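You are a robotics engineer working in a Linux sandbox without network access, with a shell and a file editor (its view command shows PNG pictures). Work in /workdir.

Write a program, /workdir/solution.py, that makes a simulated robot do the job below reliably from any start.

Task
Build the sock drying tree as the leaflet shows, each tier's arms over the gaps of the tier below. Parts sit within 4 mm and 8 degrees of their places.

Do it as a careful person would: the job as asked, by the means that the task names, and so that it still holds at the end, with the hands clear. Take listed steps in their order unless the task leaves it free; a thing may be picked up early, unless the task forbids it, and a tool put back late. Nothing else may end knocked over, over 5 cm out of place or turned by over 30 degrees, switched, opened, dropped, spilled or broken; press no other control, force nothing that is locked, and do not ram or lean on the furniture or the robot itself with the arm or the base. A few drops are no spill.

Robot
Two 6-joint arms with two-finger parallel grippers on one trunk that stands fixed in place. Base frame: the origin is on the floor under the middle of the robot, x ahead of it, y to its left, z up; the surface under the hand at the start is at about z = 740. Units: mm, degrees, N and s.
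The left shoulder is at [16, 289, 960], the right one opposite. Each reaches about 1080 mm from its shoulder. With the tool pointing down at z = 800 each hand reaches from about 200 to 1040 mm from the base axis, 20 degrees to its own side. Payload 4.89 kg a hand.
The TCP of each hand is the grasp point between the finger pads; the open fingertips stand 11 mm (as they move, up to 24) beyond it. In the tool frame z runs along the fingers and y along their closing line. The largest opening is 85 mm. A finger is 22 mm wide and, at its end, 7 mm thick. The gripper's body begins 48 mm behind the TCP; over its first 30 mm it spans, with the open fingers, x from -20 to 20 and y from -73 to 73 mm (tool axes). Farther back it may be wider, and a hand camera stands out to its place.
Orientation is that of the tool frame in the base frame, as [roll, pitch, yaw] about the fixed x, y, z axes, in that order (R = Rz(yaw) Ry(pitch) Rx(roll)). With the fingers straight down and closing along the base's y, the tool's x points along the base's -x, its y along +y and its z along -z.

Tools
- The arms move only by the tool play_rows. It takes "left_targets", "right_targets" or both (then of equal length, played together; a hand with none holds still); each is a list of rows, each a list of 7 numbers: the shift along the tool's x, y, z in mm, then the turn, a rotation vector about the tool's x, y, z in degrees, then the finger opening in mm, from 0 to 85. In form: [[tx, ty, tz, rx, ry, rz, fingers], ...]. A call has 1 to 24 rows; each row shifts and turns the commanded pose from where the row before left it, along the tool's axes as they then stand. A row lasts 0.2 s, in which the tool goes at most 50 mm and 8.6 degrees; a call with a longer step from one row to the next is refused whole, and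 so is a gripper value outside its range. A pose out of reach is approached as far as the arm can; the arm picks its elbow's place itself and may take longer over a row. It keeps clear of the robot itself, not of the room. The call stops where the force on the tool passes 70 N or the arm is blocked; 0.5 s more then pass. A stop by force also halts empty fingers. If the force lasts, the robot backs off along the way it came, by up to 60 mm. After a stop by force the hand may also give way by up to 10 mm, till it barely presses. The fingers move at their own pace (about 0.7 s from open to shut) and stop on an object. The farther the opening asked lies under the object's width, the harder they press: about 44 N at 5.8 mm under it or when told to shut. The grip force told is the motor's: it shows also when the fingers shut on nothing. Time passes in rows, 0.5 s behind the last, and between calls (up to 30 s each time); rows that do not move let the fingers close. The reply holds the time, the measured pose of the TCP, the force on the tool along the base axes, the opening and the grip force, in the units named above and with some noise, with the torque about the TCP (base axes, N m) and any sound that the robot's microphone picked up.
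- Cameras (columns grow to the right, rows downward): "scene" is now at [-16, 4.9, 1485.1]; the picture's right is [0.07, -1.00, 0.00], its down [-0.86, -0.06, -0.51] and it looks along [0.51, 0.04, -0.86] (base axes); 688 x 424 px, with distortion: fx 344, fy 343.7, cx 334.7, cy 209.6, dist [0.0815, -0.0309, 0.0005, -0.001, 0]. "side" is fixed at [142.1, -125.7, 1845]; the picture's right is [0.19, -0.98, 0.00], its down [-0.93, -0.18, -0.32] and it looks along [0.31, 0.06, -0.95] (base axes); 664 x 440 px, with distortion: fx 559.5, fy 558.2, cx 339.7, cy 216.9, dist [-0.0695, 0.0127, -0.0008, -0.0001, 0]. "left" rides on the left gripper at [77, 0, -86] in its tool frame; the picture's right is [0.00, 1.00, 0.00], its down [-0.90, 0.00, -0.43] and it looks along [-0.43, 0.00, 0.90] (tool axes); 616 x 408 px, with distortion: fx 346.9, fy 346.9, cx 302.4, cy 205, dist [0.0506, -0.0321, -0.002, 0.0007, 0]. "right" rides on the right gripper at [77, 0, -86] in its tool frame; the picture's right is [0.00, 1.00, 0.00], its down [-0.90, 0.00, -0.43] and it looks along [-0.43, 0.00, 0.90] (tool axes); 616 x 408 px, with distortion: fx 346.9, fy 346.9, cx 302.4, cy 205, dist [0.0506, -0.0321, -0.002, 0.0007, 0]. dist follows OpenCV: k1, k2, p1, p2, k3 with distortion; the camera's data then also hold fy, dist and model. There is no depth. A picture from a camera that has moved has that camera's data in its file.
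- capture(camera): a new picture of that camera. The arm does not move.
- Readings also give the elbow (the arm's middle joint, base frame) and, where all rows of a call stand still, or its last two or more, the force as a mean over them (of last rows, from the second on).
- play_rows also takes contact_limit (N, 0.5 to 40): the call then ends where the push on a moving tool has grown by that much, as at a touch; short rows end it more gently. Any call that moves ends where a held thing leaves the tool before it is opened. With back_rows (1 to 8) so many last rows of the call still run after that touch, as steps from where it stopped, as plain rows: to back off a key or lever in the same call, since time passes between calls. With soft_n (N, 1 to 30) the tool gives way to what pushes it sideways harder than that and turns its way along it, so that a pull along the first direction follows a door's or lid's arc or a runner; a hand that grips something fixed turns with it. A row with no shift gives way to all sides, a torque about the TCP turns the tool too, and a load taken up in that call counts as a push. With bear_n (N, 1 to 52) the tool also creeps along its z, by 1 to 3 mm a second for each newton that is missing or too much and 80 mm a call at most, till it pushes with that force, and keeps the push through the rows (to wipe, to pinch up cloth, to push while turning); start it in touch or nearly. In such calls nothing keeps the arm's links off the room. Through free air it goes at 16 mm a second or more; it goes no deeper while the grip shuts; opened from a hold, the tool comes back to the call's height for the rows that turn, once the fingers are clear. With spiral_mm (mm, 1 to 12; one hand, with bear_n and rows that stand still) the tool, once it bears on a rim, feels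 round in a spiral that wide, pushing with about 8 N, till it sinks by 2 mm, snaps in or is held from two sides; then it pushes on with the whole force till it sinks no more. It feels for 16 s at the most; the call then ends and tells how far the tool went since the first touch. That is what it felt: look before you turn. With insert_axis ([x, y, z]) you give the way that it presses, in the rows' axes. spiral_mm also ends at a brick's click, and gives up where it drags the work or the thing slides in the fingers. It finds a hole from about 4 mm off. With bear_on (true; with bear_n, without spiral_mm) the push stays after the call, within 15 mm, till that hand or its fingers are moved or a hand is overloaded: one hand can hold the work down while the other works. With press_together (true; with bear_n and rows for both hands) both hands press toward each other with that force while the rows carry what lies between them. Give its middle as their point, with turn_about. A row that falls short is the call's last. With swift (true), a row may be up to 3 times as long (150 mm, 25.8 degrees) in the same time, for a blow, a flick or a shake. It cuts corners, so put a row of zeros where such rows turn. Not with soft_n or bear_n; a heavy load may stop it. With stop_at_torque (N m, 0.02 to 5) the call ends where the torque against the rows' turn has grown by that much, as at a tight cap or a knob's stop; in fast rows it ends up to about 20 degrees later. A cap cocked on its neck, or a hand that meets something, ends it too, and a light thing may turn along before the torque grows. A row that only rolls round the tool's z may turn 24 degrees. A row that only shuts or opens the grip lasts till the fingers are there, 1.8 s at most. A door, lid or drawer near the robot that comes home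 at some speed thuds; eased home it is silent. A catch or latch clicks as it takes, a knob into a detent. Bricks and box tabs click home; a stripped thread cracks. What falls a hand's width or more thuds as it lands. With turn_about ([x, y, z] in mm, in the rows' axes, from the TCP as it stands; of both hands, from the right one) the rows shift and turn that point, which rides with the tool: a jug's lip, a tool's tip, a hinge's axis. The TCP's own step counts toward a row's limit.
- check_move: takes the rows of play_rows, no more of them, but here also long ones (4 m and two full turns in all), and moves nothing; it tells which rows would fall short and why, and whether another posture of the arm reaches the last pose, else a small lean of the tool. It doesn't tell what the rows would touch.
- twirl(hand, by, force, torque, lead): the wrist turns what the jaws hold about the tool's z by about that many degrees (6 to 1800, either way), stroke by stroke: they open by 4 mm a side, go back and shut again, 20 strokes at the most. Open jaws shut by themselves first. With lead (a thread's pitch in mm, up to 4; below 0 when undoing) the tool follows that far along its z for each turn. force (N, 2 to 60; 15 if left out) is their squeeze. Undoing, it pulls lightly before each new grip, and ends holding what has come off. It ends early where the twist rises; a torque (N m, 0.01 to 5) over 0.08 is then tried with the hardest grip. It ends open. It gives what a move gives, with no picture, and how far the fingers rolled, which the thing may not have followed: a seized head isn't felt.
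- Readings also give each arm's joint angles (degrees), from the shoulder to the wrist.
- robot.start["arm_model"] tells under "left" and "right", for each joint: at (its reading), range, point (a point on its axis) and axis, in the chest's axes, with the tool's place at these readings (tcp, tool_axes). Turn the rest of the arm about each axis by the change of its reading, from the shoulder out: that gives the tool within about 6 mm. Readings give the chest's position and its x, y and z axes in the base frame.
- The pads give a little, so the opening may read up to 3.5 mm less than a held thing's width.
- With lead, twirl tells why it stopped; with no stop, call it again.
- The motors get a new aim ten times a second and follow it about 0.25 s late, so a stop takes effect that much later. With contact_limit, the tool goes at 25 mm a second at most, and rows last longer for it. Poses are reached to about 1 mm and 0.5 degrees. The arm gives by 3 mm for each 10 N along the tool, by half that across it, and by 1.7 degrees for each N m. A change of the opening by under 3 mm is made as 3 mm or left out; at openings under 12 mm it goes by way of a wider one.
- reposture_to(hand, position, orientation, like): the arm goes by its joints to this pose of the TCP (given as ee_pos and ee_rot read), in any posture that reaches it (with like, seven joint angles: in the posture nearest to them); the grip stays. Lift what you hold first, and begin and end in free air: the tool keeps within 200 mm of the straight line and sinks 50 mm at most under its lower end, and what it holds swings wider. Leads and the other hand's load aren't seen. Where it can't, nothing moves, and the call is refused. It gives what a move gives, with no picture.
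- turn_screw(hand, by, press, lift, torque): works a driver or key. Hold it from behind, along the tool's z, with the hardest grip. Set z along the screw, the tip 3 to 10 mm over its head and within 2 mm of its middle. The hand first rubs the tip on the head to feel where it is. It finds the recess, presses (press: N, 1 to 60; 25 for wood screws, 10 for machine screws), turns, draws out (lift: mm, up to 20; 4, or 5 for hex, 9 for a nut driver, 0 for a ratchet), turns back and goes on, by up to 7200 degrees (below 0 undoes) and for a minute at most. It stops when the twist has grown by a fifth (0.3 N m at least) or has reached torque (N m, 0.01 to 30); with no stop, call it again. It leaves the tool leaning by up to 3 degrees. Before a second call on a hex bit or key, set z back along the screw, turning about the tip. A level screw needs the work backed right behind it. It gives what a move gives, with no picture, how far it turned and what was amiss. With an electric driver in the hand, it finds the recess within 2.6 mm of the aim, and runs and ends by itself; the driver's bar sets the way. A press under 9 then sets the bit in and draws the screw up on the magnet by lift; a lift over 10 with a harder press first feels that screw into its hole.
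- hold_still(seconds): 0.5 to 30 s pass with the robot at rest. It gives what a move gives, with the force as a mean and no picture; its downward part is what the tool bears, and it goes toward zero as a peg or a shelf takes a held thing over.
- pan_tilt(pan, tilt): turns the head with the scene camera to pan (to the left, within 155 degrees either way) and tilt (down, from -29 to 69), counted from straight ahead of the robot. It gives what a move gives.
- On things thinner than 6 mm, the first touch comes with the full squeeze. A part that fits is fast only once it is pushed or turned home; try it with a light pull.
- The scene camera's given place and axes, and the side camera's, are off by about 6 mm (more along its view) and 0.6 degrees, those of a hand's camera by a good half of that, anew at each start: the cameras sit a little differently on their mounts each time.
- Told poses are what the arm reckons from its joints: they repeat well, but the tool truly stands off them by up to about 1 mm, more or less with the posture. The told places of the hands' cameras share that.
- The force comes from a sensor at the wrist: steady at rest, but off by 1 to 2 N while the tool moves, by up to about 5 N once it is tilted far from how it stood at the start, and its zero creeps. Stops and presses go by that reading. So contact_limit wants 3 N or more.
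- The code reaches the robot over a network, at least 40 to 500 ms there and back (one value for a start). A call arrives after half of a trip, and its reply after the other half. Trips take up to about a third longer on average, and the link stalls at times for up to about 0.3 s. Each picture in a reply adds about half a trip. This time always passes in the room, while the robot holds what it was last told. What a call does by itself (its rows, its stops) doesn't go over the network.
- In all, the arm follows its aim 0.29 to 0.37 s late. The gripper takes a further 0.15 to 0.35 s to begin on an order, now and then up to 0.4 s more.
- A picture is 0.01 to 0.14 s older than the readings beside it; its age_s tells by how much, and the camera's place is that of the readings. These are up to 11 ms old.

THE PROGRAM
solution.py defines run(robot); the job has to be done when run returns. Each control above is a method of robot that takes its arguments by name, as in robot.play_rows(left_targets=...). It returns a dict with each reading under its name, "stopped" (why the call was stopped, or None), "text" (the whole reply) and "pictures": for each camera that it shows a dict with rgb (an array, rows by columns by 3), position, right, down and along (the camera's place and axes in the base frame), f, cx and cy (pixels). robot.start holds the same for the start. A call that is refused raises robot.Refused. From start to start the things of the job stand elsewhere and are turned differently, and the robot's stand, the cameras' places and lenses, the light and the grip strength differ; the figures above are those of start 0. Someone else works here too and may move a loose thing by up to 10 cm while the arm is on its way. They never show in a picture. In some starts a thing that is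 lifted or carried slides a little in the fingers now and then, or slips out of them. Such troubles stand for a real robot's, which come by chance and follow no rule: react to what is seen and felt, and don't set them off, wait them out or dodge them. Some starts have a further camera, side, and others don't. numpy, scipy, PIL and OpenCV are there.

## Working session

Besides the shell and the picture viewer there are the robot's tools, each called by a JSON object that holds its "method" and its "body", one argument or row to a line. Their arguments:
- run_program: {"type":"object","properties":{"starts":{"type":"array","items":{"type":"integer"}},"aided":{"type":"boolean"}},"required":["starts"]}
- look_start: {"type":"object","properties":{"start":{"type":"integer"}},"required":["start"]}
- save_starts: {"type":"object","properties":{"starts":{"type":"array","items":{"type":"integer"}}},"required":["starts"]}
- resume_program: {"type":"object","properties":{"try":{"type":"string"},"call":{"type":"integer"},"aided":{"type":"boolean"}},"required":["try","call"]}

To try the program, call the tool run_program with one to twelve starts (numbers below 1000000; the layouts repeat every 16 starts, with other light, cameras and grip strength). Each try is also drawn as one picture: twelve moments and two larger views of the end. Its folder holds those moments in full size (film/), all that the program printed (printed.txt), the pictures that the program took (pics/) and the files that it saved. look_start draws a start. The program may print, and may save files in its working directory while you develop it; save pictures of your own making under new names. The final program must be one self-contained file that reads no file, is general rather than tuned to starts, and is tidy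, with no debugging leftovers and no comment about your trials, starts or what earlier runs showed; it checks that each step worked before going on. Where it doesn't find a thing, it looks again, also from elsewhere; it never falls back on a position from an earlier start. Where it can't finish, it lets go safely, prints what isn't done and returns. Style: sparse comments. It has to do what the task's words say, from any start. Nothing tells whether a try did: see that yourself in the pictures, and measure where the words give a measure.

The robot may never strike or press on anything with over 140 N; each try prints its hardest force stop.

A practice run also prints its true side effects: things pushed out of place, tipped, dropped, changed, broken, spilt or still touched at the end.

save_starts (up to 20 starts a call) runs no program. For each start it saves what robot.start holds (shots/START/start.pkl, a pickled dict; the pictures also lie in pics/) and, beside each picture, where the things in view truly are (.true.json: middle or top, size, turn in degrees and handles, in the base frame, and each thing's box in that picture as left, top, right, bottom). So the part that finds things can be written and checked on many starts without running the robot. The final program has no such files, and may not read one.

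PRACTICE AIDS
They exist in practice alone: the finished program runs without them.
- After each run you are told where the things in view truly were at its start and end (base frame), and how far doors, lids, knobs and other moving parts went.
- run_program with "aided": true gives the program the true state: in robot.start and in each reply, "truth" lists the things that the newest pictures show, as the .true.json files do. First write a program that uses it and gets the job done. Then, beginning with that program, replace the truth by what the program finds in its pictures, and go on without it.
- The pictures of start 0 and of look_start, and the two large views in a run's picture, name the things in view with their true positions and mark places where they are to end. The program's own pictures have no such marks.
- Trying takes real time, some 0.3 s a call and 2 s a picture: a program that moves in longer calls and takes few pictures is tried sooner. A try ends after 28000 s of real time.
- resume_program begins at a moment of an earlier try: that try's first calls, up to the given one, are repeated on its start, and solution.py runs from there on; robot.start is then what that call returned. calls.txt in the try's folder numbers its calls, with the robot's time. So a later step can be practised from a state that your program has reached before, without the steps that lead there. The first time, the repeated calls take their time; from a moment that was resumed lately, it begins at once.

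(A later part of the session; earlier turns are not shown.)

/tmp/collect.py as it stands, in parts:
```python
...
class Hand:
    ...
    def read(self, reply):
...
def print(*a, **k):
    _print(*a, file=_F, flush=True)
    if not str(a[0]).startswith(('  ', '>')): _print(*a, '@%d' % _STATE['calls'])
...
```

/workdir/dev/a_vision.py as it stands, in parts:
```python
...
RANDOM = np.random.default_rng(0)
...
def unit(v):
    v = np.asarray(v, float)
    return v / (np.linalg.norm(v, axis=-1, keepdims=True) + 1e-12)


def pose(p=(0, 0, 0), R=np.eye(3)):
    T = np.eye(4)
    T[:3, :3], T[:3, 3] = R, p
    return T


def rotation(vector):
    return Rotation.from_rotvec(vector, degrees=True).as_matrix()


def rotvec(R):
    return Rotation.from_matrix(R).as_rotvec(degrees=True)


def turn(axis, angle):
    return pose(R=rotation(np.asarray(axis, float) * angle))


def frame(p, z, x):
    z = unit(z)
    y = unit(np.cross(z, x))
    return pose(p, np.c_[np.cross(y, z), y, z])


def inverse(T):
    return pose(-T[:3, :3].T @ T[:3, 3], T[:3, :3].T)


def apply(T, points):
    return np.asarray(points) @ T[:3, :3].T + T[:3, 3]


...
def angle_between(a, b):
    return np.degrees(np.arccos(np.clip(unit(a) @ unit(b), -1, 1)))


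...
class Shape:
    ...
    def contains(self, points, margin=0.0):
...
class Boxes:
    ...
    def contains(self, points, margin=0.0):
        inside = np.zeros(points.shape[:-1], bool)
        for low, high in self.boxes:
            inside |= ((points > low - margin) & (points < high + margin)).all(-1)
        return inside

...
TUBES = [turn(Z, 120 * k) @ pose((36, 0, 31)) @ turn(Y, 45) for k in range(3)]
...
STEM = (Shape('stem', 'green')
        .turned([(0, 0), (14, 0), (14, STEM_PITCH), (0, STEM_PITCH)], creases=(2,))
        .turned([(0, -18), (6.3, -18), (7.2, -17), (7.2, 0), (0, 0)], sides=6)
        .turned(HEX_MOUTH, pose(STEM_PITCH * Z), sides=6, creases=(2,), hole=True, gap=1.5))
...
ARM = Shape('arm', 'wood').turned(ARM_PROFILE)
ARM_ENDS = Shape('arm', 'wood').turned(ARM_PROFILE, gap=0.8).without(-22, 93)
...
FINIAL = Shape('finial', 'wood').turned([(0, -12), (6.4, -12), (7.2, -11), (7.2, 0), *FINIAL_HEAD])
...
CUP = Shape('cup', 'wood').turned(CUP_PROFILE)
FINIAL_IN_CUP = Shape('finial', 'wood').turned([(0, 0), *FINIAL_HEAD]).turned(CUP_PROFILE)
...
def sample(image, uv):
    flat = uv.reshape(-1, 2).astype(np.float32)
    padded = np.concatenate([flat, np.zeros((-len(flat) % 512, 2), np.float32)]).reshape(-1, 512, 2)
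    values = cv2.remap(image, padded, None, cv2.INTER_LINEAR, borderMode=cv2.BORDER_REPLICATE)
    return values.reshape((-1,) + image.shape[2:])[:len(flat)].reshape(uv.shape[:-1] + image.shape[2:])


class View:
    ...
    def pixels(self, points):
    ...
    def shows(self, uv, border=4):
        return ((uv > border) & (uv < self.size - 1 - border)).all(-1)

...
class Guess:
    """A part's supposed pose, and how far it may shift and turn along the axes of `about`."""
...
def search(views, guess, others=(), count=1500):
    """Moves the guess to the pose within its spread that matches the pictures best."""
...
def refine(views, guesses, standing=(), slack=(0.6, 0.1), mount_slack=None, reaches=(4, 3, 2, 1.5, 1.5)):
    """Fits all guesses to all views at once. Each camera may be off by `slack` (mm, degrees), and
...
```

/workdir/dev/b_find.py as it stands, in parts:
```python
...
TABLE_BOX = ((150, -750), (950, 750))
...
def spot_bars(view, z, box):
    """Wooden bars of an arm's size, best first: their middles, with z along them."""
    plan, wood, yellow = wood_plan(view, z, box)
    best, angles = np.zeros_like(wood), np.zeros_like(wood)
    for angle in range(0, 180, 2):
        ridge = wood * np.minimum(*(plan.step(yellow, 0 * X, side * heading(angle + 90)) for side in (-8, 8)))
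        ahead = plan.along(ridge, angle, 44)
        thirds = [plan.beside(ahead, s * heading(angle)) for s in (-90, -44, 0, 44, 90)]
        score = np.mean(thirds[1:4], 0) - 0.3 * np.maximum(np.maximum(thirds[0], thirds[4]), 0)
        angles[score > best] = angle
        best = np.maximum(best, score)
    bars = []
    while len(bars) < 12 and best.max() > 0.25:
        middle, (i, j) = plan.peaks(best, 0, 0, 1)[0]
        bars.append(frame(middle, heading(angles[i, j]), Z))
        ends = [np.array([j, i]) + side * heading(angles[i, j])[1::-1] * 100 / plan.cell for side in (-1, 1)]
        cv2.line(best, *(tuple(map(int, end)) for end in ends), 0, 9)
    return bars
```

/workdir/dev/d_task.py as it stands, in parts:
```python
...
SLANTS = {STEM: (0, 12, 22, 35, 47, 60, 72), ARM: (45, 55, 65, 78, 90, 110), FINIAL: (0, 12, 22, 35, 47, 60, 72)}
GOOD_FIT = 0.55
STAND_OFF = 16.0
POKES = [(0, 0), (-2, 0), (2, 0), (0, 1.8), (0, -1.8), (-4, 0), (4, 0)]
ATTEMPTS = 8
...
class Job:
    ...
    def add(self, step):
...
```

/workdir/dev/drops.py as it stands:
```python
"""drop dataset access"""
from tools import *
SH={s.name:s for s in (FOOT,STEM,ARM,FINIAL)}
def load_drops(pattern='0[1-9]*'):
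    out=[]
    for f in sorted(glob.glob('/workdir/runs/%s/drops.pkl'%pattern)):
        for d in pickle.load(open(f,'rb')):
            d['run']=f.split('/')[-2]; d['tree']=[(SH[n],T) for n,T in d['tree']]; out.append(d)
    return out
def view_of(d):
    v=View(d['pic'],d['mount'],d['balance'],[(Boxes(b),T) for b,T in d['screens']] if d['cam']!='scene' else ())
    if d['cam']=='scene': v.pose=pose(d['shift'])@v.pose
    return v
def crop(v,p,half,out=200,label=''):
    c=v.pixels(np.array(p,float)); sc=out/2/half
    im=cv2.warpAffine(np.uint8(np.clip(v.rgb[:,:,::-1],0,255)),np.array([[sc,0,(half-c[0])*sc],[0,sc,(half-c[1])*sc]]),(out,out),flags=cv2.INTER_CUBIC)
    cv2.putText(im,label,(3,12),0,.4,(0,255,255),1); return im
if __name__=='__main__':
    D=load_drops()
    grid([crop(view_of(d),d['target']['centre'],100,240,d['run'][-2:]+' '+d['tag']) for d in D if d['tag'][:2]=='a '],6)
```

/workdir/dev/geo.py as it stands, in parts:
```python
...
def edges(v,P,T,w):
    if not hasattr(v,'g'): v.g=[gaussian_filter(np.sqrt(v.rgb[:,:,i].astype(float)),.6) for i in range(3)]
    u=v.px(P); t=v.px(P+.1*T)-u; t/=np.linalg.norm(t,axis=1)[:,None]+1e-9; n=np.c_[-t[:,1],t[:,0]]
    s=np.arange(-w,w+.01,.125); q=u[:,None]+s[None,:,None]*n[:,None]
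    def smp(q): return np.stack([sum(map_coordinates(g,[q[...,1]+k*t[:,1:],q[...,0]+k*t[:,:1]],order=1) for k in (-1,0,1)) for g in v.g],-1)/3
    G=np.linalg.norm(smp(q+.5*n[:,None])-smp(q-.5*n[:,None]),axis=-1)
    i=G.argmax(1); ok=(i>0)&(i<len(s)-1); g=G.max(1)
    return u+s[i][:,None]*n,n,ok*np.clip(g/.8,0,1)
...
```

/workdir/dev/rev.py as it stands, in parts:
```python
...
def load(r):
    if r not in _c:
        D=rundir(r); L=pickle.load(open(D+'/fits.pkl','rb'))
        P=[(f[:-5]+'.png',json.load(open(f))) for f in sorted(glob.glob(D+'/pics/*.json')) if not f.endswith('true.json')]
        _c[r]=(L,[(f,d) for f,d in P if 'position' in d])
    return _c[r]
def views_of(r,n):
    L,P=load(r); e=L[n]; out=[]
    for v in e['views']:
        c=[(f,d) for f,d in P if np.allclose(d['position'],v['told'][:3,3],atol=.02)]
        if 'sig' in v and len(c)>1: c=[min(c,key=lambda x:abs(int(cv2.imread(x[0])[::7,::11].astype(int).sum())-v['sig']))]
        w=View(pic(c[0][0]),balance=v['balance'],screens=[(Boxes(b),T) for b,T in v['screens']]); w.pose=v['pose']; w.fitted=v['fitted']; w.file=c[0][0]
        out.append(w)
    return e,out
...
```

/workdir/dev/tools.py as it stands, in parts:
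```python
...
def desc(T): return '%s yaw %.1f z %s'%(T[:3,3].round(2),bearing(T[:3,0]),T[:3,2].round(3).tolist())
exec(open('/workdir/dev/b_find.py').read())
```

View /tmp/v.png

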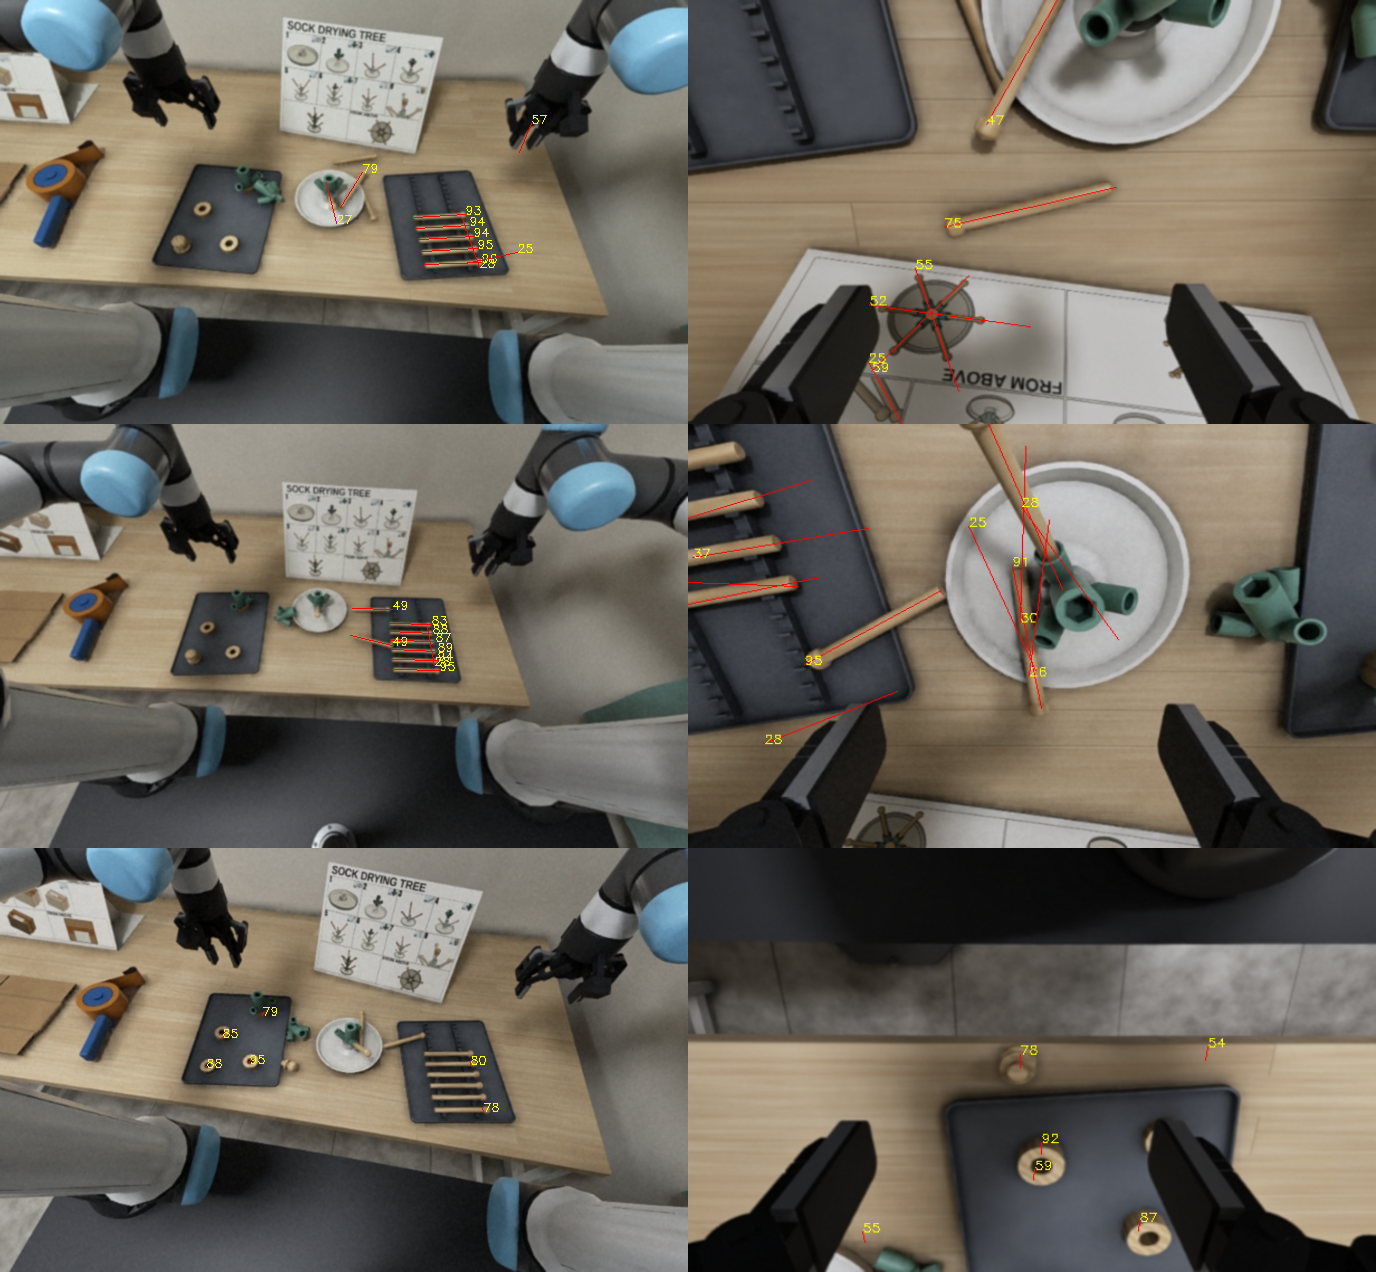

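```bash
cd /workdir/dev; sed -i 's/best.max() > 0.25:/best.max() > 0.4:/' b_find.py; cat >> b_find.py <<'E'


# ---------------------------------------------------------------- loose parts

HOLD_AT = {STEM: 48.0, ARM: 42.0, FINIAL: 20.0}
MIDDLE = {STEM: 28.0, ARM: 42.0, FINIAL: 20.0}
STORED_AT = {STEM: 23.0, ARM: 22.0, FINIAL: 17.7}


def middle(shape, T):
    return apply(T, MIDDLE[shape] * Z)


def end_for_end(T):
    return T @ pose(2 * MIDDLE[ARM] * Z) @ turn(X, 180)


def green_rests(views, centre, count=6):
    """Unlike poses about the centre in which a stem lies on green in all views."""
    points = STEM.edges[STEM.crease | (STEM.edges[:, 0, 2] < -16), 0][::5] - MIDDLE[STEM] * Z
    turns = Rotation.from_quat(RANDOM.normal(size=(6000, 4))).as_matrix()
    places = centre + RANDOM.normal(size=(6000, 3)) * (4, 4, 6)
    for play in (1.0, 0.7, 0.5, 0.0):
        moved = points @ turns.transpose(0, 2, 1) + places[:, None]
        order = np.argsort(-sum(sample(view.tints['green'], view.pixels(moved)).mean(1) for view in views))
        turns, places = (np.concatenate([a[order[:200]]] * 15) for a in (turns, places))
        turns[200:] = rotation(RANDOM.normal(size=(2800, 3)) * 10 * play) @ turns[200:]
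        places[200:] += RANDOM.normal(size=(2800, 3)) * 4 * play
    rests = []
    for R, p in zip(turns[:200], places):
        if all(angle_between(R[:, 2], T[:3, 2]) > 20 or (R[:, 0] @ T @ np.array(TUBES)[:, :, 2].T if False else 0) for T in rests):
            rests.append(pose(p, R) @ pose(-MIDDLE[STEM] * Z))
    return rests[:count]


class Finder:
    """Finds loose parts, stored or astray, in pictures."""

    def __init__(self, table, tree):
        self.table, self.tree = table, tree

    def marks(self, view, shape, box=TABLE_BOX):
        spot, height = {STEM: (spot_green, 45), ARM: (spot_bars, 20), FINIAL: (spot_knobs, 30)}[shape]
        return spot(view, self.table + height, box)

    def stored(self, shape, T):
        """T set true at the height of its rack or cup if it is nearly so, else None."""
        axis = unit(T[:3, 2] * (1, 1, 0)) if shape is ARM else Z
        true = frame(middle(shape, T) - MIDDLE[shape] * axis, axis, T[:3, 0] + 1e-6 * T[:3, 1])
        rise = self.table + STORED_AT[shape] - true[2, 3]
        return pose(rise * Z) @ true if abs(rise) < 3 and angle_between(axis, T[:3, 2]) < 3 else None

    def rests(self, views, shape, mark):
        """Poses in which a part at the mark may rest, the likeliest first, with the tilt that each allows."""
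        def at(height, R):
            eye = views[0].eye
            p = eye + (mark[:3, 3] - eye) * (self.table + height - eye[2]) / (mark[2, 3] - eye[2])
            return pose(p, R[:3, :3]) @ pose(-MIDDLE[shape] * Z)

        if shape is ARM:
            yield at(20, mark), 4
            yield at(14, mark), 9
            yield at(30, mark), 14
            return
        for yaw in range(0, 120 if shape is STEM else 1, 30):
            yield at(STORED_AT[shape] + MIDDLE[shape], turn(Z, yaw)), 1.5
        if shape is STEM:
            for T in green_rests(views, middle(STEM, at(30, mark))):
                yield T, 6
        else:
            for yaw in range(0, 360, 45):
                yield at(17, turn(Z, yaw) @ turn(Y, 88)), 6
            yield at(14, turn(X, 180)), 3

    def fit(self, views, shape, T, spread, about, reverse=0.0):
        """Fits the part near T. An arm must also show its ends, which are sought `reverse` mm along it."""
        cupped = shape is not ARM and self.stored(shape, T) is not None
        model = FINIAL_IN_CUP if cupped and shape is FINIAL else shape
        trials = []
        for count in (0, 600):
            guess = Guess(model, T, spread, about)
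            if count:
                search(views, guess, self.tree + [(CUP, T)] * (cupped and shape is STEM), count)
            refine(views, [guess], self.tree + [(CUP, guess.pose)] * (cupped and shape is STEM))
            trials.append(guess)
        guess = max(trials, key=lambda g: g.fit)
        guess.ends = 0
        if shape is ARM and guess.fit > 0.45:
            trials = [Guess(ARM_ENDS, P, (0.3, 0.3, reverse, 0.1, 0.1, 0.1), P) for P in (guess.pose, end_for_end(guess.pose))]
            for trial in trials:
                refine(views, [search(views, trial, self.tree, 150)], self.tree, slack=(0.3, 0.05), reaches=(2, 1.5))
            ends = max(trials, key=lambda g: g.fit)
            guess = Guess(ARM, ends.pose, (2, 2, 2, 1.5, 1.5, 1.5), pose(middle(ARM, ends.pose)))
            refine(views, [guess], self.tree)
            guess.ends = ends.fit
            guess.other = min(t.fit for t in trials)
        return guess

    def best_at(self, views, shape, mark):
        best = None
        for T, tilt in self.rests(views, shape, mark):
            centre = middle(shape, T)
            spread = (3, 3, 7, tilt, tilt, 2) if shape is ARM else (4, 4, 4, tilt, tilt, 14)
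            guess = self.fit(views, shape, T, spread, frame(centre, views[0].eye - centre, X), 8.0)
            best = guess if best is None or guess.fit > best.fit else best
            if best.fit > 0.78:
                break
        return best
E
python3 - <<'E'
s=open('/workdir/dev/b_find.py').read()
a=s.index("    rests = []\n    for R, p in zip(turns[:200]"); b=s.index("    return rests[:count]")
s=s[:a]+'''    rests, thirds = [], rotation(np.outer((0, 120, 240), Z))
    for R, p in zip(turns[:200], places):
        if all(np.linalg.norm(rotvec(T[:3, :3].T @ R @ thirds), axis=1).min() > 25 for T in rests):
            rests.append(pose(p, R) @ pose(-MIDDLE[STEM] * Z))
'''+s[b:]
open('/workdir/dev/b_find.py','w').write(s)
E
cat > t9.py <<'E'
from drops import *
from multiprocessing import Pool
D=load_drops()
TN={'arm':'wooden arm','stem':'tree stem','finial':'wooden finial'}
def one(i):
    d=D[i]; name=d['tag'].split()[2]; shape=SH[name]; V=[view_of(d),view_of(D[i+1])]; c=np.array(d['target']['centre'])
    F=Finder(d['table'],d['tree']); t0=time.process_time(); out=[]; ims=[]
    for m in F.marks(V[0],shape,(c[:2]-260,c[:2]+260)):
        g=F.best_at(V,shape,m); mid=apply(g.pose,{'arm':42,'stem':21,'finial':10}[name]*Z)
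        t=min((t for t in d['truth']+D[i+1]['truth'] if TN[name] in t['name']),key=lambda t:np.linalg.norm(mid-t['centre']))
        e=np.linalg.norm(mid-t['centre']); ok=e<(12 if name=='stem' else 4) and abs(angle_between(g.pose[:3,2],Z)-t['tilt'])<5
        tgt=np.allclose(t['centre'],c,atol=2) and ok
        if name=='arm' and not ok and g.fit<.5: continue
        out.append(('*' if tgt else '+' if ok else '-')+'%.2f'%g.fit+('/%.2f/%.2f'%(g.ends,g.other) if g.ends else '')+('' if ok else '(e%d)'%e))
    return '%s %s %.0fs '%(d['run'][-2:],d['tag'],time.process_time()-t0)+' '.join(out)
if __name__=='__main__':
    cv2.setNumThreads(1)
    with Pool(2) as p:
        for s in p.imap(one,[i for i,d in enumerate(D) if d['tag'][:2]=='a ' and (len(sys.argv)<2 or sys.argv[1] in d['tag'])]): print(s,flush=True)
E
python3 t9.py
```

```text
23 a 0 arm 8s +0.97/0.93/0.50 +0.98/0.91/0.47 +0.99/0.96/0.51 +0.93/0.87/0.50 *0.85/0.96/0.54 +0.94/0.96/0.56
23 a 1 stem 27s +0.71 *0.82 +0.84
23 a 2 arm 7s +0.91/0.87/0.48 *0.90/0.74/0.58 -0.52/0.13/0.13(e46)
23 a 3 finial 22s -0.54(e220) *0.70 -0.36(e288) -0.42(e103) -0.35(e235) -0.29(e123)
23 a 4 arm 9s +0.97/0.94/0.44 +0.98/0.91/0.49 +0.95/0.87/0.45 +0.94/0.81/0.41 *0.89/0.85/0.56 +0.94/0.74/0.65 +0.92/0.80/0.52
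23 a 5 stem 30s +0.85 -0.30(e12) -0.31(e24)
23 a 6 arm 12s *0.92/0.87/0.51 -0.86/0.45/0.37(e1) -0.83/0.59/0.56(e89) -0.75/0.54/0.36(e21) -0.80/0.66/0.53(e4)
25 a 0 arm 9s +0.97/0.91/0.42 +0.98/0.96/0.41 +0.98/0.94/0.48 +0.98/0.96/0.39 *0.90/0.70/0.55 +0.94/0.77/0.38 -0.58/0.50/0.10(e87)
25 a 1 stem 25s -0.34(e20) +0.64 +0.81
25 a 2 arm 9s *0.86/0.71/0.52 +0.78/0.33/0.15 -0.81/0.55/0.41(e4) +0.99/0.98/0.36 -0.54/0.22/0.18(e52)
25 a 4 arm 10s *0.85/0.48/0.38 +0.88/0.76/0.47
25 a 5 stem 50s -0.29(e13) +0.72 -0.23(e34) -0.32(e19)
25 a 6 arm 11s *0.97/0.95/0.52 +0.96/0.92/0.48 +0.97/0.96/0.49 +0.98/0.93/0.48 +0.83/0.66/0.39 -0.73/0.52/0.38(e2)
28 a 0 arm 7s *0.87/0.66/0.49 +0.99/0.95/0.34 -0.94/0.63/0.26(e33) +0.99/0.99/0.33 +0.83/0.48/0.09 -0.79/0.36/0.21(e41)
28 a 1 stem 14s -0.47(e25) +0.78 *0.79
28 a 2 arm 8s +0.94/0.95/0.50 *0.93/0.87/0.50 +0.95/0.94/0.51 +0.94/0.93/0.49 +0.97/0.95/0.51
28 a 3 finial 24s *0.93 -0.41(e173) -0.28(e276) -0.46(e206) -0.38(e47) -0.47(e176)
28 a 5 stem 23s +0.84 -0.35(e19) -0.23(e12)
30 a 0 arm 15s +0.97/0.89/0.48 +0.96/0.90/0.52 +0.95/0.93/0.49 +0.96/0.89/0.53 *0.83/0.80/0.41
30 a 1 stem 19s *0.81 +0.82 -0.63(e8)
30 a 2 arm 14s +0.95/0.93/0.51 +0.94/0.92/0.55 +0.97/0.91/0.54 +0.96/0.93/0.50 +0.96/0.92/0.54 *0.76/0.70/0.39 +0.94/0.90/0.51 +0.78/0.80/0.47
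30 a 3 finial 24s -0.52(e214) -0.40(e97) *0.61 -0.29(e250) -0.20(e148) -0.42(e100)
```

```bash
cd /workdir/dev
python3 - <<'E'
s=open('b_find.py').read()
a=s.index("    def fit(self, views, shape, T, spread, about")
s=s[:a]+'''    def fit(self, views, shape, T, spread, about, along):
        """Fits the part near T. An arm must also show its ends, which are sought `along` mm to both sides."""
        cupped = shape is not ARM and self.stored(shape, T) is not None
        model, cups = (FINIAL_IN_CUP, 0) if cupped and shape is FINIAL else (shape, cupped)
        trials = [Guess(model, T, spread, about) for _ in range(2)]
        search(views, trials[1], self.tree + [(CUP, T)] * cups, 600)
        for trial in trials:
            refine(views, [trial], self.tree + [(CUP, trial.pose)] * cups)
        guess = max(trials, key=lambda g: g.fit)
        if shape is not ARM or guess.fit < GOOD_FIT:
            return guess
        trials = [Guess(ARM_ENDS, P, (0.3, 0.3, along, 0.1, 0.1, 0.1), P) for P in (guess.pose, end_for_end(guess.pose))]
        for trial in trials:
            refine(views, [search(views, trial, self.tree, 150)], self.tree, slack=(0.3, 0.05), reaches=(2, 1.5))
        ends = max(trials, key=lambda g: g.fit)
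        guess = Guess(ARM, ends.pose, np.minimum(spread, 2), about)
        refine(views, [guess], self.tree)
        guess.dbg = (guess.fit, trials[0].fit, trials[1].fit, ends.support)
        guess.fit = min(guess.fit, ends.fit + 0.2)
        return guess

    def best_at(self, views, shape, mark):
        best = None
        for T, tilt in self.rests(views, shape, mark):
            centre = middle(shape, T)
            spread = (3, 3, 7, tilt, tilt, 2) if shape is ARM else (4, 4, 4, tilt, tilt, 14)
            guess = self.fit(views, shape, T, spread, frame(centre, views[0].eye - centre, X), 8.0)
            best = guess if best is None or guess.fit > best.fit else best
            if best.fit > (0.65 if shape is FINIAL else 0.76):
                break
        return best

    def parts(self, views, shape, marks):
        """Poses of the parts at these marks that both views show whole."""
        found = []
        for guess in sorted((self.best_at(views, shape, mark) for mark in marks), key=lambda g: -g.fit):
            points = apply(guess.pose, shape.edges[::10, 0])
            whole = all(view.shows(view.pixels(points)).all() for view in views)
            known = any(other.contains(apply(inverse(T), points), 1).mean() > 0.3
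                        for other, T in self.tree + [(shape, T) for T in found])
            guess.flags = (whole, known)
            if guess.fit > GOOD_FIT + 0.05 and whole and not known:
                true = self.stored(shape, guess.pose)
                found.append(guess.pose if true is None else true)
            self.dbg.append(guess)
        return found[:1] if shape is FINIAL else found

    dbg = []

    def again(self, view, shape, T):
        """The part's pose from close by, or None if it is no longer at T."""
        spread = (3, 3, 0.8, 0.5, 0.5, 7 if shape is STEM else 1.5)
        guess = self.fit([view], shape, T, spread, pose(apply(T, HOLD_AT[shape] * Z)), 1.5)
        self.dbg.append(guess)
        if guess.fit < GOOD_FIT or guess.pose[:3, 2] @ T[:3, 2] < 0:
            return None
        return guess.pose if shape is STEM else frame(guess.pose[:3, 3], guess.pose[:3, 2], T[:3, 0])
'''
s=s.replace("HOLD_AT = {STEM: 48.0, ARM: 42.0, FINIAL: 20.0}\n","GOOD_FIT = 0.55\nHOLD_AT = {STEM: 48.0, ARM: 42.0, FINIAL: 20.0}\n")
open('b_find.py','w').write(s)
E
cat > t10.py <<'E'
from rev import *
from multiprocessing import Pool
def truth(r,name):
    n=int(r.split('/')[1])%16; th=[]
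    for f in glob.glob('/workdir/shots/%d/pics/*.true.json'%n): th+=json.load(open(f))['things']
    return [np.array(t['centre']) for t in th if name in t['name'] and 'tray' not in t['name']]
def jobs(r):
    L,_=load(r); seen=set()
    for n,e in enumerate(L):
        if e['who'] in ('fit_loose','pick'):
            key=(e['who'],tuple(v['sig'] for v in e['views']))
            if key not in seen: seen.add(key); yield r,n,e['who'],e['guesses'][0]['name']
def one(a):
    r,n,who,name=a; e,V=views_of(r,n); shape=SH[name]
    F=Finder(740.3,[(SH[s],T) for s,T in e['standing'] if s!='cup']); F.dbg=[]; tr=truth(r,name)
    err=lambda T:min(np.linalg.norm((T[:3,3] if name!='arm' else middle(ARM,T))[:2]-c[:2]) for c in tr)
    if who=='pick':
        T=e['guesses'][0]['prior']; P=F.again(V[0],shape,T); s='%.2f %s'%(F.dbg[-1].fit,'None' if P is None else 'e%.1f'%err(P))
        if name=='arm':
            s+=' %.2f %.2f %.2f %d |'%F.dbg[-1].dbg
            for Q in (T@pose(25*Z),T@pose(-25*Z),end_for_end(T),end_for_end(T)@pose(55*Z)):
                P=F.again(V[0],shape,Q); s+=' %.2f%s'%(F.dbg[-1].fit,'' if P is None else '!!')
        if name=='finial':
            for d in ((4,0,0),(0,-4,0)): P=F.again(V[0],shape,pose(d)@T); s+=' | %.2f %s'%(F.dbg[-1].fit,'None' if P is None else 'e%.1f'%err(P))
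        return '%s hover %s %s'%(r,name,s)
    c=V[0].eye+V[0].pose[:3,2]*310; t0=time.process_time()
    found=F.parts(V,shape,F.marks(V[0],shape,(c[:2]-230,c[:2]+230)))
    return '%s inspect %s %.0fs found %d: '%(r,name,time.process_time()-t0,len(found))+' '.join('%.2f%s%s(e%.0f)'%(g.fit,'' if g.flags[0] else 'p','k'*g.flags[1],err(g.pose)) for g in F.dbg)
if __name__=='__main__':
    cv2.setNumThreads(1)
    R=['14/%d'%s for s in (0,1,6,10,13,15)]+['15/%d'%s for s in (3,4,7,9,12,14)]
    J=[j for r in R for j in jobs(r) if eval(sys.argv[1],dict(who=j[2],name=j[3],r=j[0],n=j[1]))]
    with Pool(2) as p:
        for s in p.imap(one,J): print(s,flush=True)
E
python3 t10.py "who=='fit_loose'"; python3 t10.py "who=='pick' and name=='finial'"
```

```text
14/0 inspect stem 7s found 3: 0.88(e9) 0.85(e9) 0.85(e8)
14/0 inspect arm 15s found 9: 0.98(e1) 0.98(e2) 0.97(e1) 0.97(e0) 0.97(e2) 0.97(e1) 0.97(e2) 0.94(e1) 0.94(e1) 0.48p(e138) 0.39(e58)
14/0 inspect finial 31s found 1: 0.79(e1) 0.49(e224) 0.46(e119) 0.43(e112) 0.32(e280) 0.28(e104)
14/1 inspect stem 7s found 3: 0.85(e10) 0.83(e9) 0.83(e10)
14/1 inspect arm 11s found 9: 0.97(e2) 0.97(e2) 0.97(e1) 0.97(e1) 0.96(e2) 0.94(e2) 0.94(e2) 0.93(e2) 0.91(e2)
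14/1 inspect finial 32s found 1: 0.76(e1) 0.42(e220) 0.38(e100) 0.25(e200) 0.23(e117) 0.19(e264)
14/6 inspect stem 8s found 3: 0.81(e9) 0.79(e8) 0.78(e8)
14/6 inspect arm 11s found 9: 0.98(e2) 0.96(e2) 0.95(e1) 0.95(e1) 0.94(e2) 0.94(e1) 0.94(e2) 0.93(e2) 0.93(e3) 0.48p(e137)
14/6 inspect finial 28s found 1: 0.67(e1) 0.45(e115) 0.43(e216) 0.43(e229) 0.41(e99) 0.25(e208)
14/10 inspect stem 8s found 3: 0.85(e9) 0.85(e8) 0.85(e9)
14/10 inspect arm 10s found 8: 0.98(e1) 0.98(e1) 0.97(e0) 0.97(e1) 0.96(e1) 0.95(e1) 0.95(e1) 0.92(e1)
14/10 inspect arm 12s found 0: 0.46p(e290) 0.40(e339) 0.35(e324) 0.29(e304)
14/10 inspect arm 3s found 1: 0.95(e5)
14/10 inspect finial 31s found 0: 0.42(e216) 0.38(e393) 0.37(e116) 0.37(e379) 0.25p(e271) 0.23(e469)
14/10 inspect finial 26s found 1: 0.71(e1) 0.46(e115) 0.46(e218) 0.46(e249) 0.44(e99) 0.20(e293)
14/13 inspect stem 6s found 3: 0.83(e9) 0.80(e8) 0.79(e8)
14/13 inspect arm 10s found 8: 0.98(e1) 0.98(e0) 0.98(e1) 0.97(e1) 0.97(e1) 0.96(e0) 0.95(e1) 0.94(e1) 0.89p(e0)
14/13 inspect finial 24s found 1: 0.76(e0) 0.47p(e127) 0.46p(e109) 0.45(e217) 0.44(e228) 0.41(e103)
14/15 inspect stem 5s found 3: 0.81(e9) 0.79(e8) 0.76(e8)
14/15 inspect arm 8s found 9: 0.96(e1) 0.95(e1) 0.94(e1) 0.93(e2) 0.93(e1) 0.93(e1) 0.92(e2) 0.91(e1) 0.89(e2)
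14/15 inspect finial 27s found 1: 0.71(e0) 0.45(e216) 0.43(e109) 0.40(e114) 0.39(e228) 0.26(e369)
15/3 inspect stem 6s found 3: 0.88(e9) 0.88(e9) 0.87(e9)
15/3 inspect arm 9s found 9: 0.96(e1) 0.95(e2) 0.94(e2) 0.93(e3) 0.93(e2) 0.93(e2) 0.92(e1) 0.92(e2) 0.91(e2)
15/3 inspect finial 30s found 0: 0.41(e216) 0.38(e112) 0.32p(e286) 0.26p(e273) 0.25(e468) 0.23(e304)
15/3 inspect finial 30s found 1: 0.85(e1) 0.49(e217) 0.47(e227) 0.42(e115) 0.26(e309) 0.18(e61)
15/3 inspect finial 27s found 1: 0.84(e0) 0.43(e215) 0.43(e115) 0.27(e310) 0.19(e91) 0.18(e52)
15/4 inspect stem 6s found 3: 0.82(e8) 0.81(e9) 0.79(e8)
15/4 inspect arm 12s found 9: 0.96(e1) 0.95(e1) 0.94(e1) 0.94(e1) 0.93(e1) 0.92(e1) 0.91(e1) 0.91(e1) 0.86(e1) 0.46p(e134)
15/4 inspect finial 27s found 1: 0.68(e0) 0.44(e210) 0.42(e102) 0.39(e111) 0.25(e176) 0.22(e100)
15/7 inspect stem 4s found 3: 0.86(e9) 0.86(e8) 0.86(e8)
15/7 inspect arm 10s found 8: 0.96(e1) 0.96(e1) 0.96(e2) 0.95(e1) 0.95(e2) 0.93(e1) 0.92(e2) 0.92(e1) 0.55(e25)
15/7 inspect finial 32s found 1: 0.79(e1) 0.51(e115) 0.48(e222) 0.47(e228) 0.46(e118) 0.40(e97)
15/9 inspect stem 6s found 3: 0.87(e9) 0.86(e9) 0.85(e9)
15/9 inspect arm 10s found 9: 0.96(e2) 0.96(e0) 0.95(e0) 0.95(e0) 0.95(e1) 0.94(e1) 0.94(e1) 0.93(e1) 0.91(e2)
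15/9 inspect finial 26s found 1: 0.85(e1) 0.49(e223) 0.49(e115) 0.45(e214) 0.43(e114) 0.25(e63)
15/9 inspect finial 31s found 1: 0.83(e1) 0.51(e216) 0.48(e113) 0.47(e226) 0.46(e97) 0.26(e55)
15/9 inspect finial 23s found 1: 0.87(e1) 0.48(e113) 0.47(e216) 0.44(e226) 0.44(e89) 0.24(e58)
15/12 inspect stem 7s found 3: 0.85(e8) 0.84(e9) 0.84(e9)
15/12 inspect arm 10s found 8: 0.96(e1) 0.95(e2) 0.95(e1) 0.95(e2) 0.95(e1) 0.94(e2) 0.94(e2) 0.93(e1)
15/12 inspect arm 6s found 0: 0.42p(e256) 0.39p(e274) 0.33(e292)
15/12 inspect arm 2s found 1: 0.96(e3)
15/12 inspect finial 23s found 1: 0.72(e0) 0.47(e226) 0.46(e226) 0.45(e114) 0.43(e96) 0.25(e298)
15/14 inspect stem 4s found 3: 0.88(e9) 0.87(e10) 0.86(e9)
15/14 inspect arm 8s found 8: 0.98(e1) 0.97(e0) 0.97(e2) 0.97(e1) 0.96(e1) 0.96(e1) 0.96(e1) 0.95(e2)
15/14 inspect arm 5s found 0: 0.43(e195) 0.35(e367) 0.32p(e509)
15/14 inspect arm 2s found 1: 0.97(e5)
15/14 inspect finial 27s found 1: 0.70(e0) 0.47(e224) 0.44(e113) 0.43(e89) 0.23(e90) 0.21(e63)
14/0 hover finial 0.85 e0.6 | 0.80 e1.2 | 0.70 e1.2
14/1 hover finial 0.71 e0.8 | 0.66 e1.5 | 0.67 e1.2
14/6 hover finial 0.67 e1.1 | 0.65 e1.3 | 0.65 e1.2
14/10 hover finial 0.77 e0.4 | 0.73 e0.6 | 0.76 e0.6
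14/13 hover finial 0.70 e0.5 | 0.70 e0.8 | 0.71 e0.7
14/15 hover finial 0.71 e0.5 | 0.70 e0.7 | 0.71 e0.4
15/3 hover finial 0.81 e1.0 | 0.66 e2.1 | 0.65 e1.5
15/3 hover finial 0.72 e1.0 | 0.71 e1.2 | 0.71 e1.0
15/4 hover finial 0.74 e0.1 | 0.73 e0.3 | 0.74 e0.1
15/7 hover finial 0.77 e1.0 | 0.76 e1.3 | 0.77 e1.1
15/9 hover finial 0.79 e0.4 | 0.68 e1.0 | 0.63 e0.6
15/9 hover finial 0.81 e0.5 | 0.61 e0.8 | 0.61 e0.5
15/9 hover finial 0.88 e0.3 | 0.88 e0.4 | 0.88 e0.5
15/12 hover finial 0.76 e0.8 | 0.76 e0.5 | 0.75 e0.8
15/14 hover finial 0.78 e0.7 | 0.62 e1.7 | 0.62 e1.4
```

```bash
cd /workdir/dev; python3 t10.py "who=='pick' and name=='arm' and n%3==0"; python3 t10.py "who=='pick' and name=='stem'" | awk '{printf "%s ",$4}'
```

```text
14/0 hover arm 0.94 e0.6 0.94 0.87 0.12 65 | 0.56 0.41 0.94 0.34
14/0 hover arm 0.97 e2.5 0.97 0.98 0.34 25 | 0.57 0.35 0.97 0.39
14/0 hover arm 0.95 e4.6 0.95 0.78 0.41 53 | 0.46 0.44 0.88 0.45
14/1 hover arm 0.98 e1.2 0.98 0.97 0.31 25 | 0.48 0.36 0.98 0.35
14/1 hover arm 0.98 e1.5 0.98 0.97 0.33 25 | 0.54 0.30 0.98 0.38
14/1 hover arm 0.98 e1.6 0.98 0.98 0.37 25 | 0.57!! 0.30 0.98 0.41
14/6 hover arm 0.97 e2.5 0.97 0.97 0.23 68 | 0.59!! 0.41 0.97 0.32
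14/6 hover arm 0.99 e2.2 0.99 0.98 0.37 25 | 0.43 0.35 0.99 0.34
14/6 hover arm 0.99 e2.0 0.99 0.98 0.36 25 | 0.43 0.32 0.99 0.43
14/10 hover arm 0.98 e3.0 0.98 0.98 0.35 25 | 0.58!! 0.32 0.98 0.39
14/10 hover arm 0.98 e2.0 0.98 0.98 0.34 25 | 0.59!! 0.34 0.98 0.36
14/10 hover arm 0.94 e3.1 0.94 0.98 0.34 25 | 0.54 0.37 0.94 0.54
14/13 hover arm 0.99 e0.7 0.99 0.97 0.34 25 | 0.40 0.37 0.99 0.41
14/13 hover arm 0.98 e2.6 0.98 0.97 0.36 25 | 0.50 0.34 0.98 0.38
14/13 hover arm 0.99 e5.6 0.99 0.98 0.33 25 | 0.45 0.40 0.99 0.39
14/15 hover arm 0.98 e1.8 0.98 0.98 0.36 40 | 0.44 0.34 0.98 0.46
14/15 hover arm 0.96 e1.4 0.96 0.93 0.35 24 | 0.46 0.35 0.96 0.44
14/15 hover arm 0.97 e2.0 0.97 0.97 0.39 25 | 0.53 0.37 0.97 0.41
15/3 hover arm 0.98 e0.5 0.98 0.97 0.37 25 | 0.60!! 0.21 0.98 0.34
15/3 hover arm 0.96 e1.8 0.96 0.97 0.33 25 | 0.49 0.31 0.96 0.36
15/3 hover arm 0.98 e3.6 0.98 0.97 0.33 25 | 0.49 0.31 0.98 0.52
15/4 hover arm 0.93 e1.6 0.93 0.97 0.31 24 | 0.50 0.23 0.92 0.37
15/4 hover arm 0.97 e2.3 0.97 0.97 0.33 25 | 0.60 0.23 0.98 0.38
15/4 hover arm 0.97 e3.8 0.97 0.96 0.34 25 | 0.51 0.23 0.97 0.40
15/7 hover arm 0.98 e0.5 0.98 0.97 0.35 25 | 0.56!! 0.34 0.98 0.36
15/7 hover arm 0.98 e1.9 0.98 0.97 0.35 25 | 0.54 0.36 0.98 0.37
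15/7 hover arm 0.98 e4.0 0.98 0.98 0.34 25 | 0.51 0.34 0.98 0.36
15/9 hover arm 0.98 e1.3 0.98 0.97 0.35 26 | 0.55!! 0.33 0.98 0.43
15/9 hover arm 0.96 e3.4 0.96 0.97 0.34 25 | 0.50 0.32 0.96 0.38
15/9 hover arm 0.99 e3.7 0.99 0.98 0.37 25 | 0.57!! 0.31 0.99 0.41
15/12 hover arm 0.98 e1.9 0.98 0.97 0.32 25 | 0.51 0.23 0.98 0.37
15/12 hover arm 0.98 e3.3 0.98 0.97 0.33 25 | 0.52 0.36 0.98 0.36
15/12 hover arm 0.98 e2.8 0.98 0.98 0.32 25 | 0.56 0.23 0.98 0.33
15/12 hover arm 0.99 e3.5 0.99 0.98 0.35 25 | 0.51 0.30 0.99 0.34
15/14 hover arm 0.99 e2.3 0.99 0.98 0.41 25 | 0.61 0.43 0.99 0.44
15/14 hover arm 0.99 e5.3 0.99 0.90 0.36 25 | 0.60 0.41 0.99 0.44
15/14 hover arm 0.99 e5.4 0.99 0.98 0.37 25 | 0.63 0.33 0.99 0.41
0.89 0.87 0.89 0.85 0.88 0.88 0.78 0.80 0.79 0.83 0.86 0.86 0.83 0.83 0.84 0.79 0.81 0.79 0.88 0.91 0.89 0.81 0.80 0.84 0.86 0.90 0.88 0.88 0.91 0.89 0.84 0.85 0.86 0.88 0.92 0.90 
```

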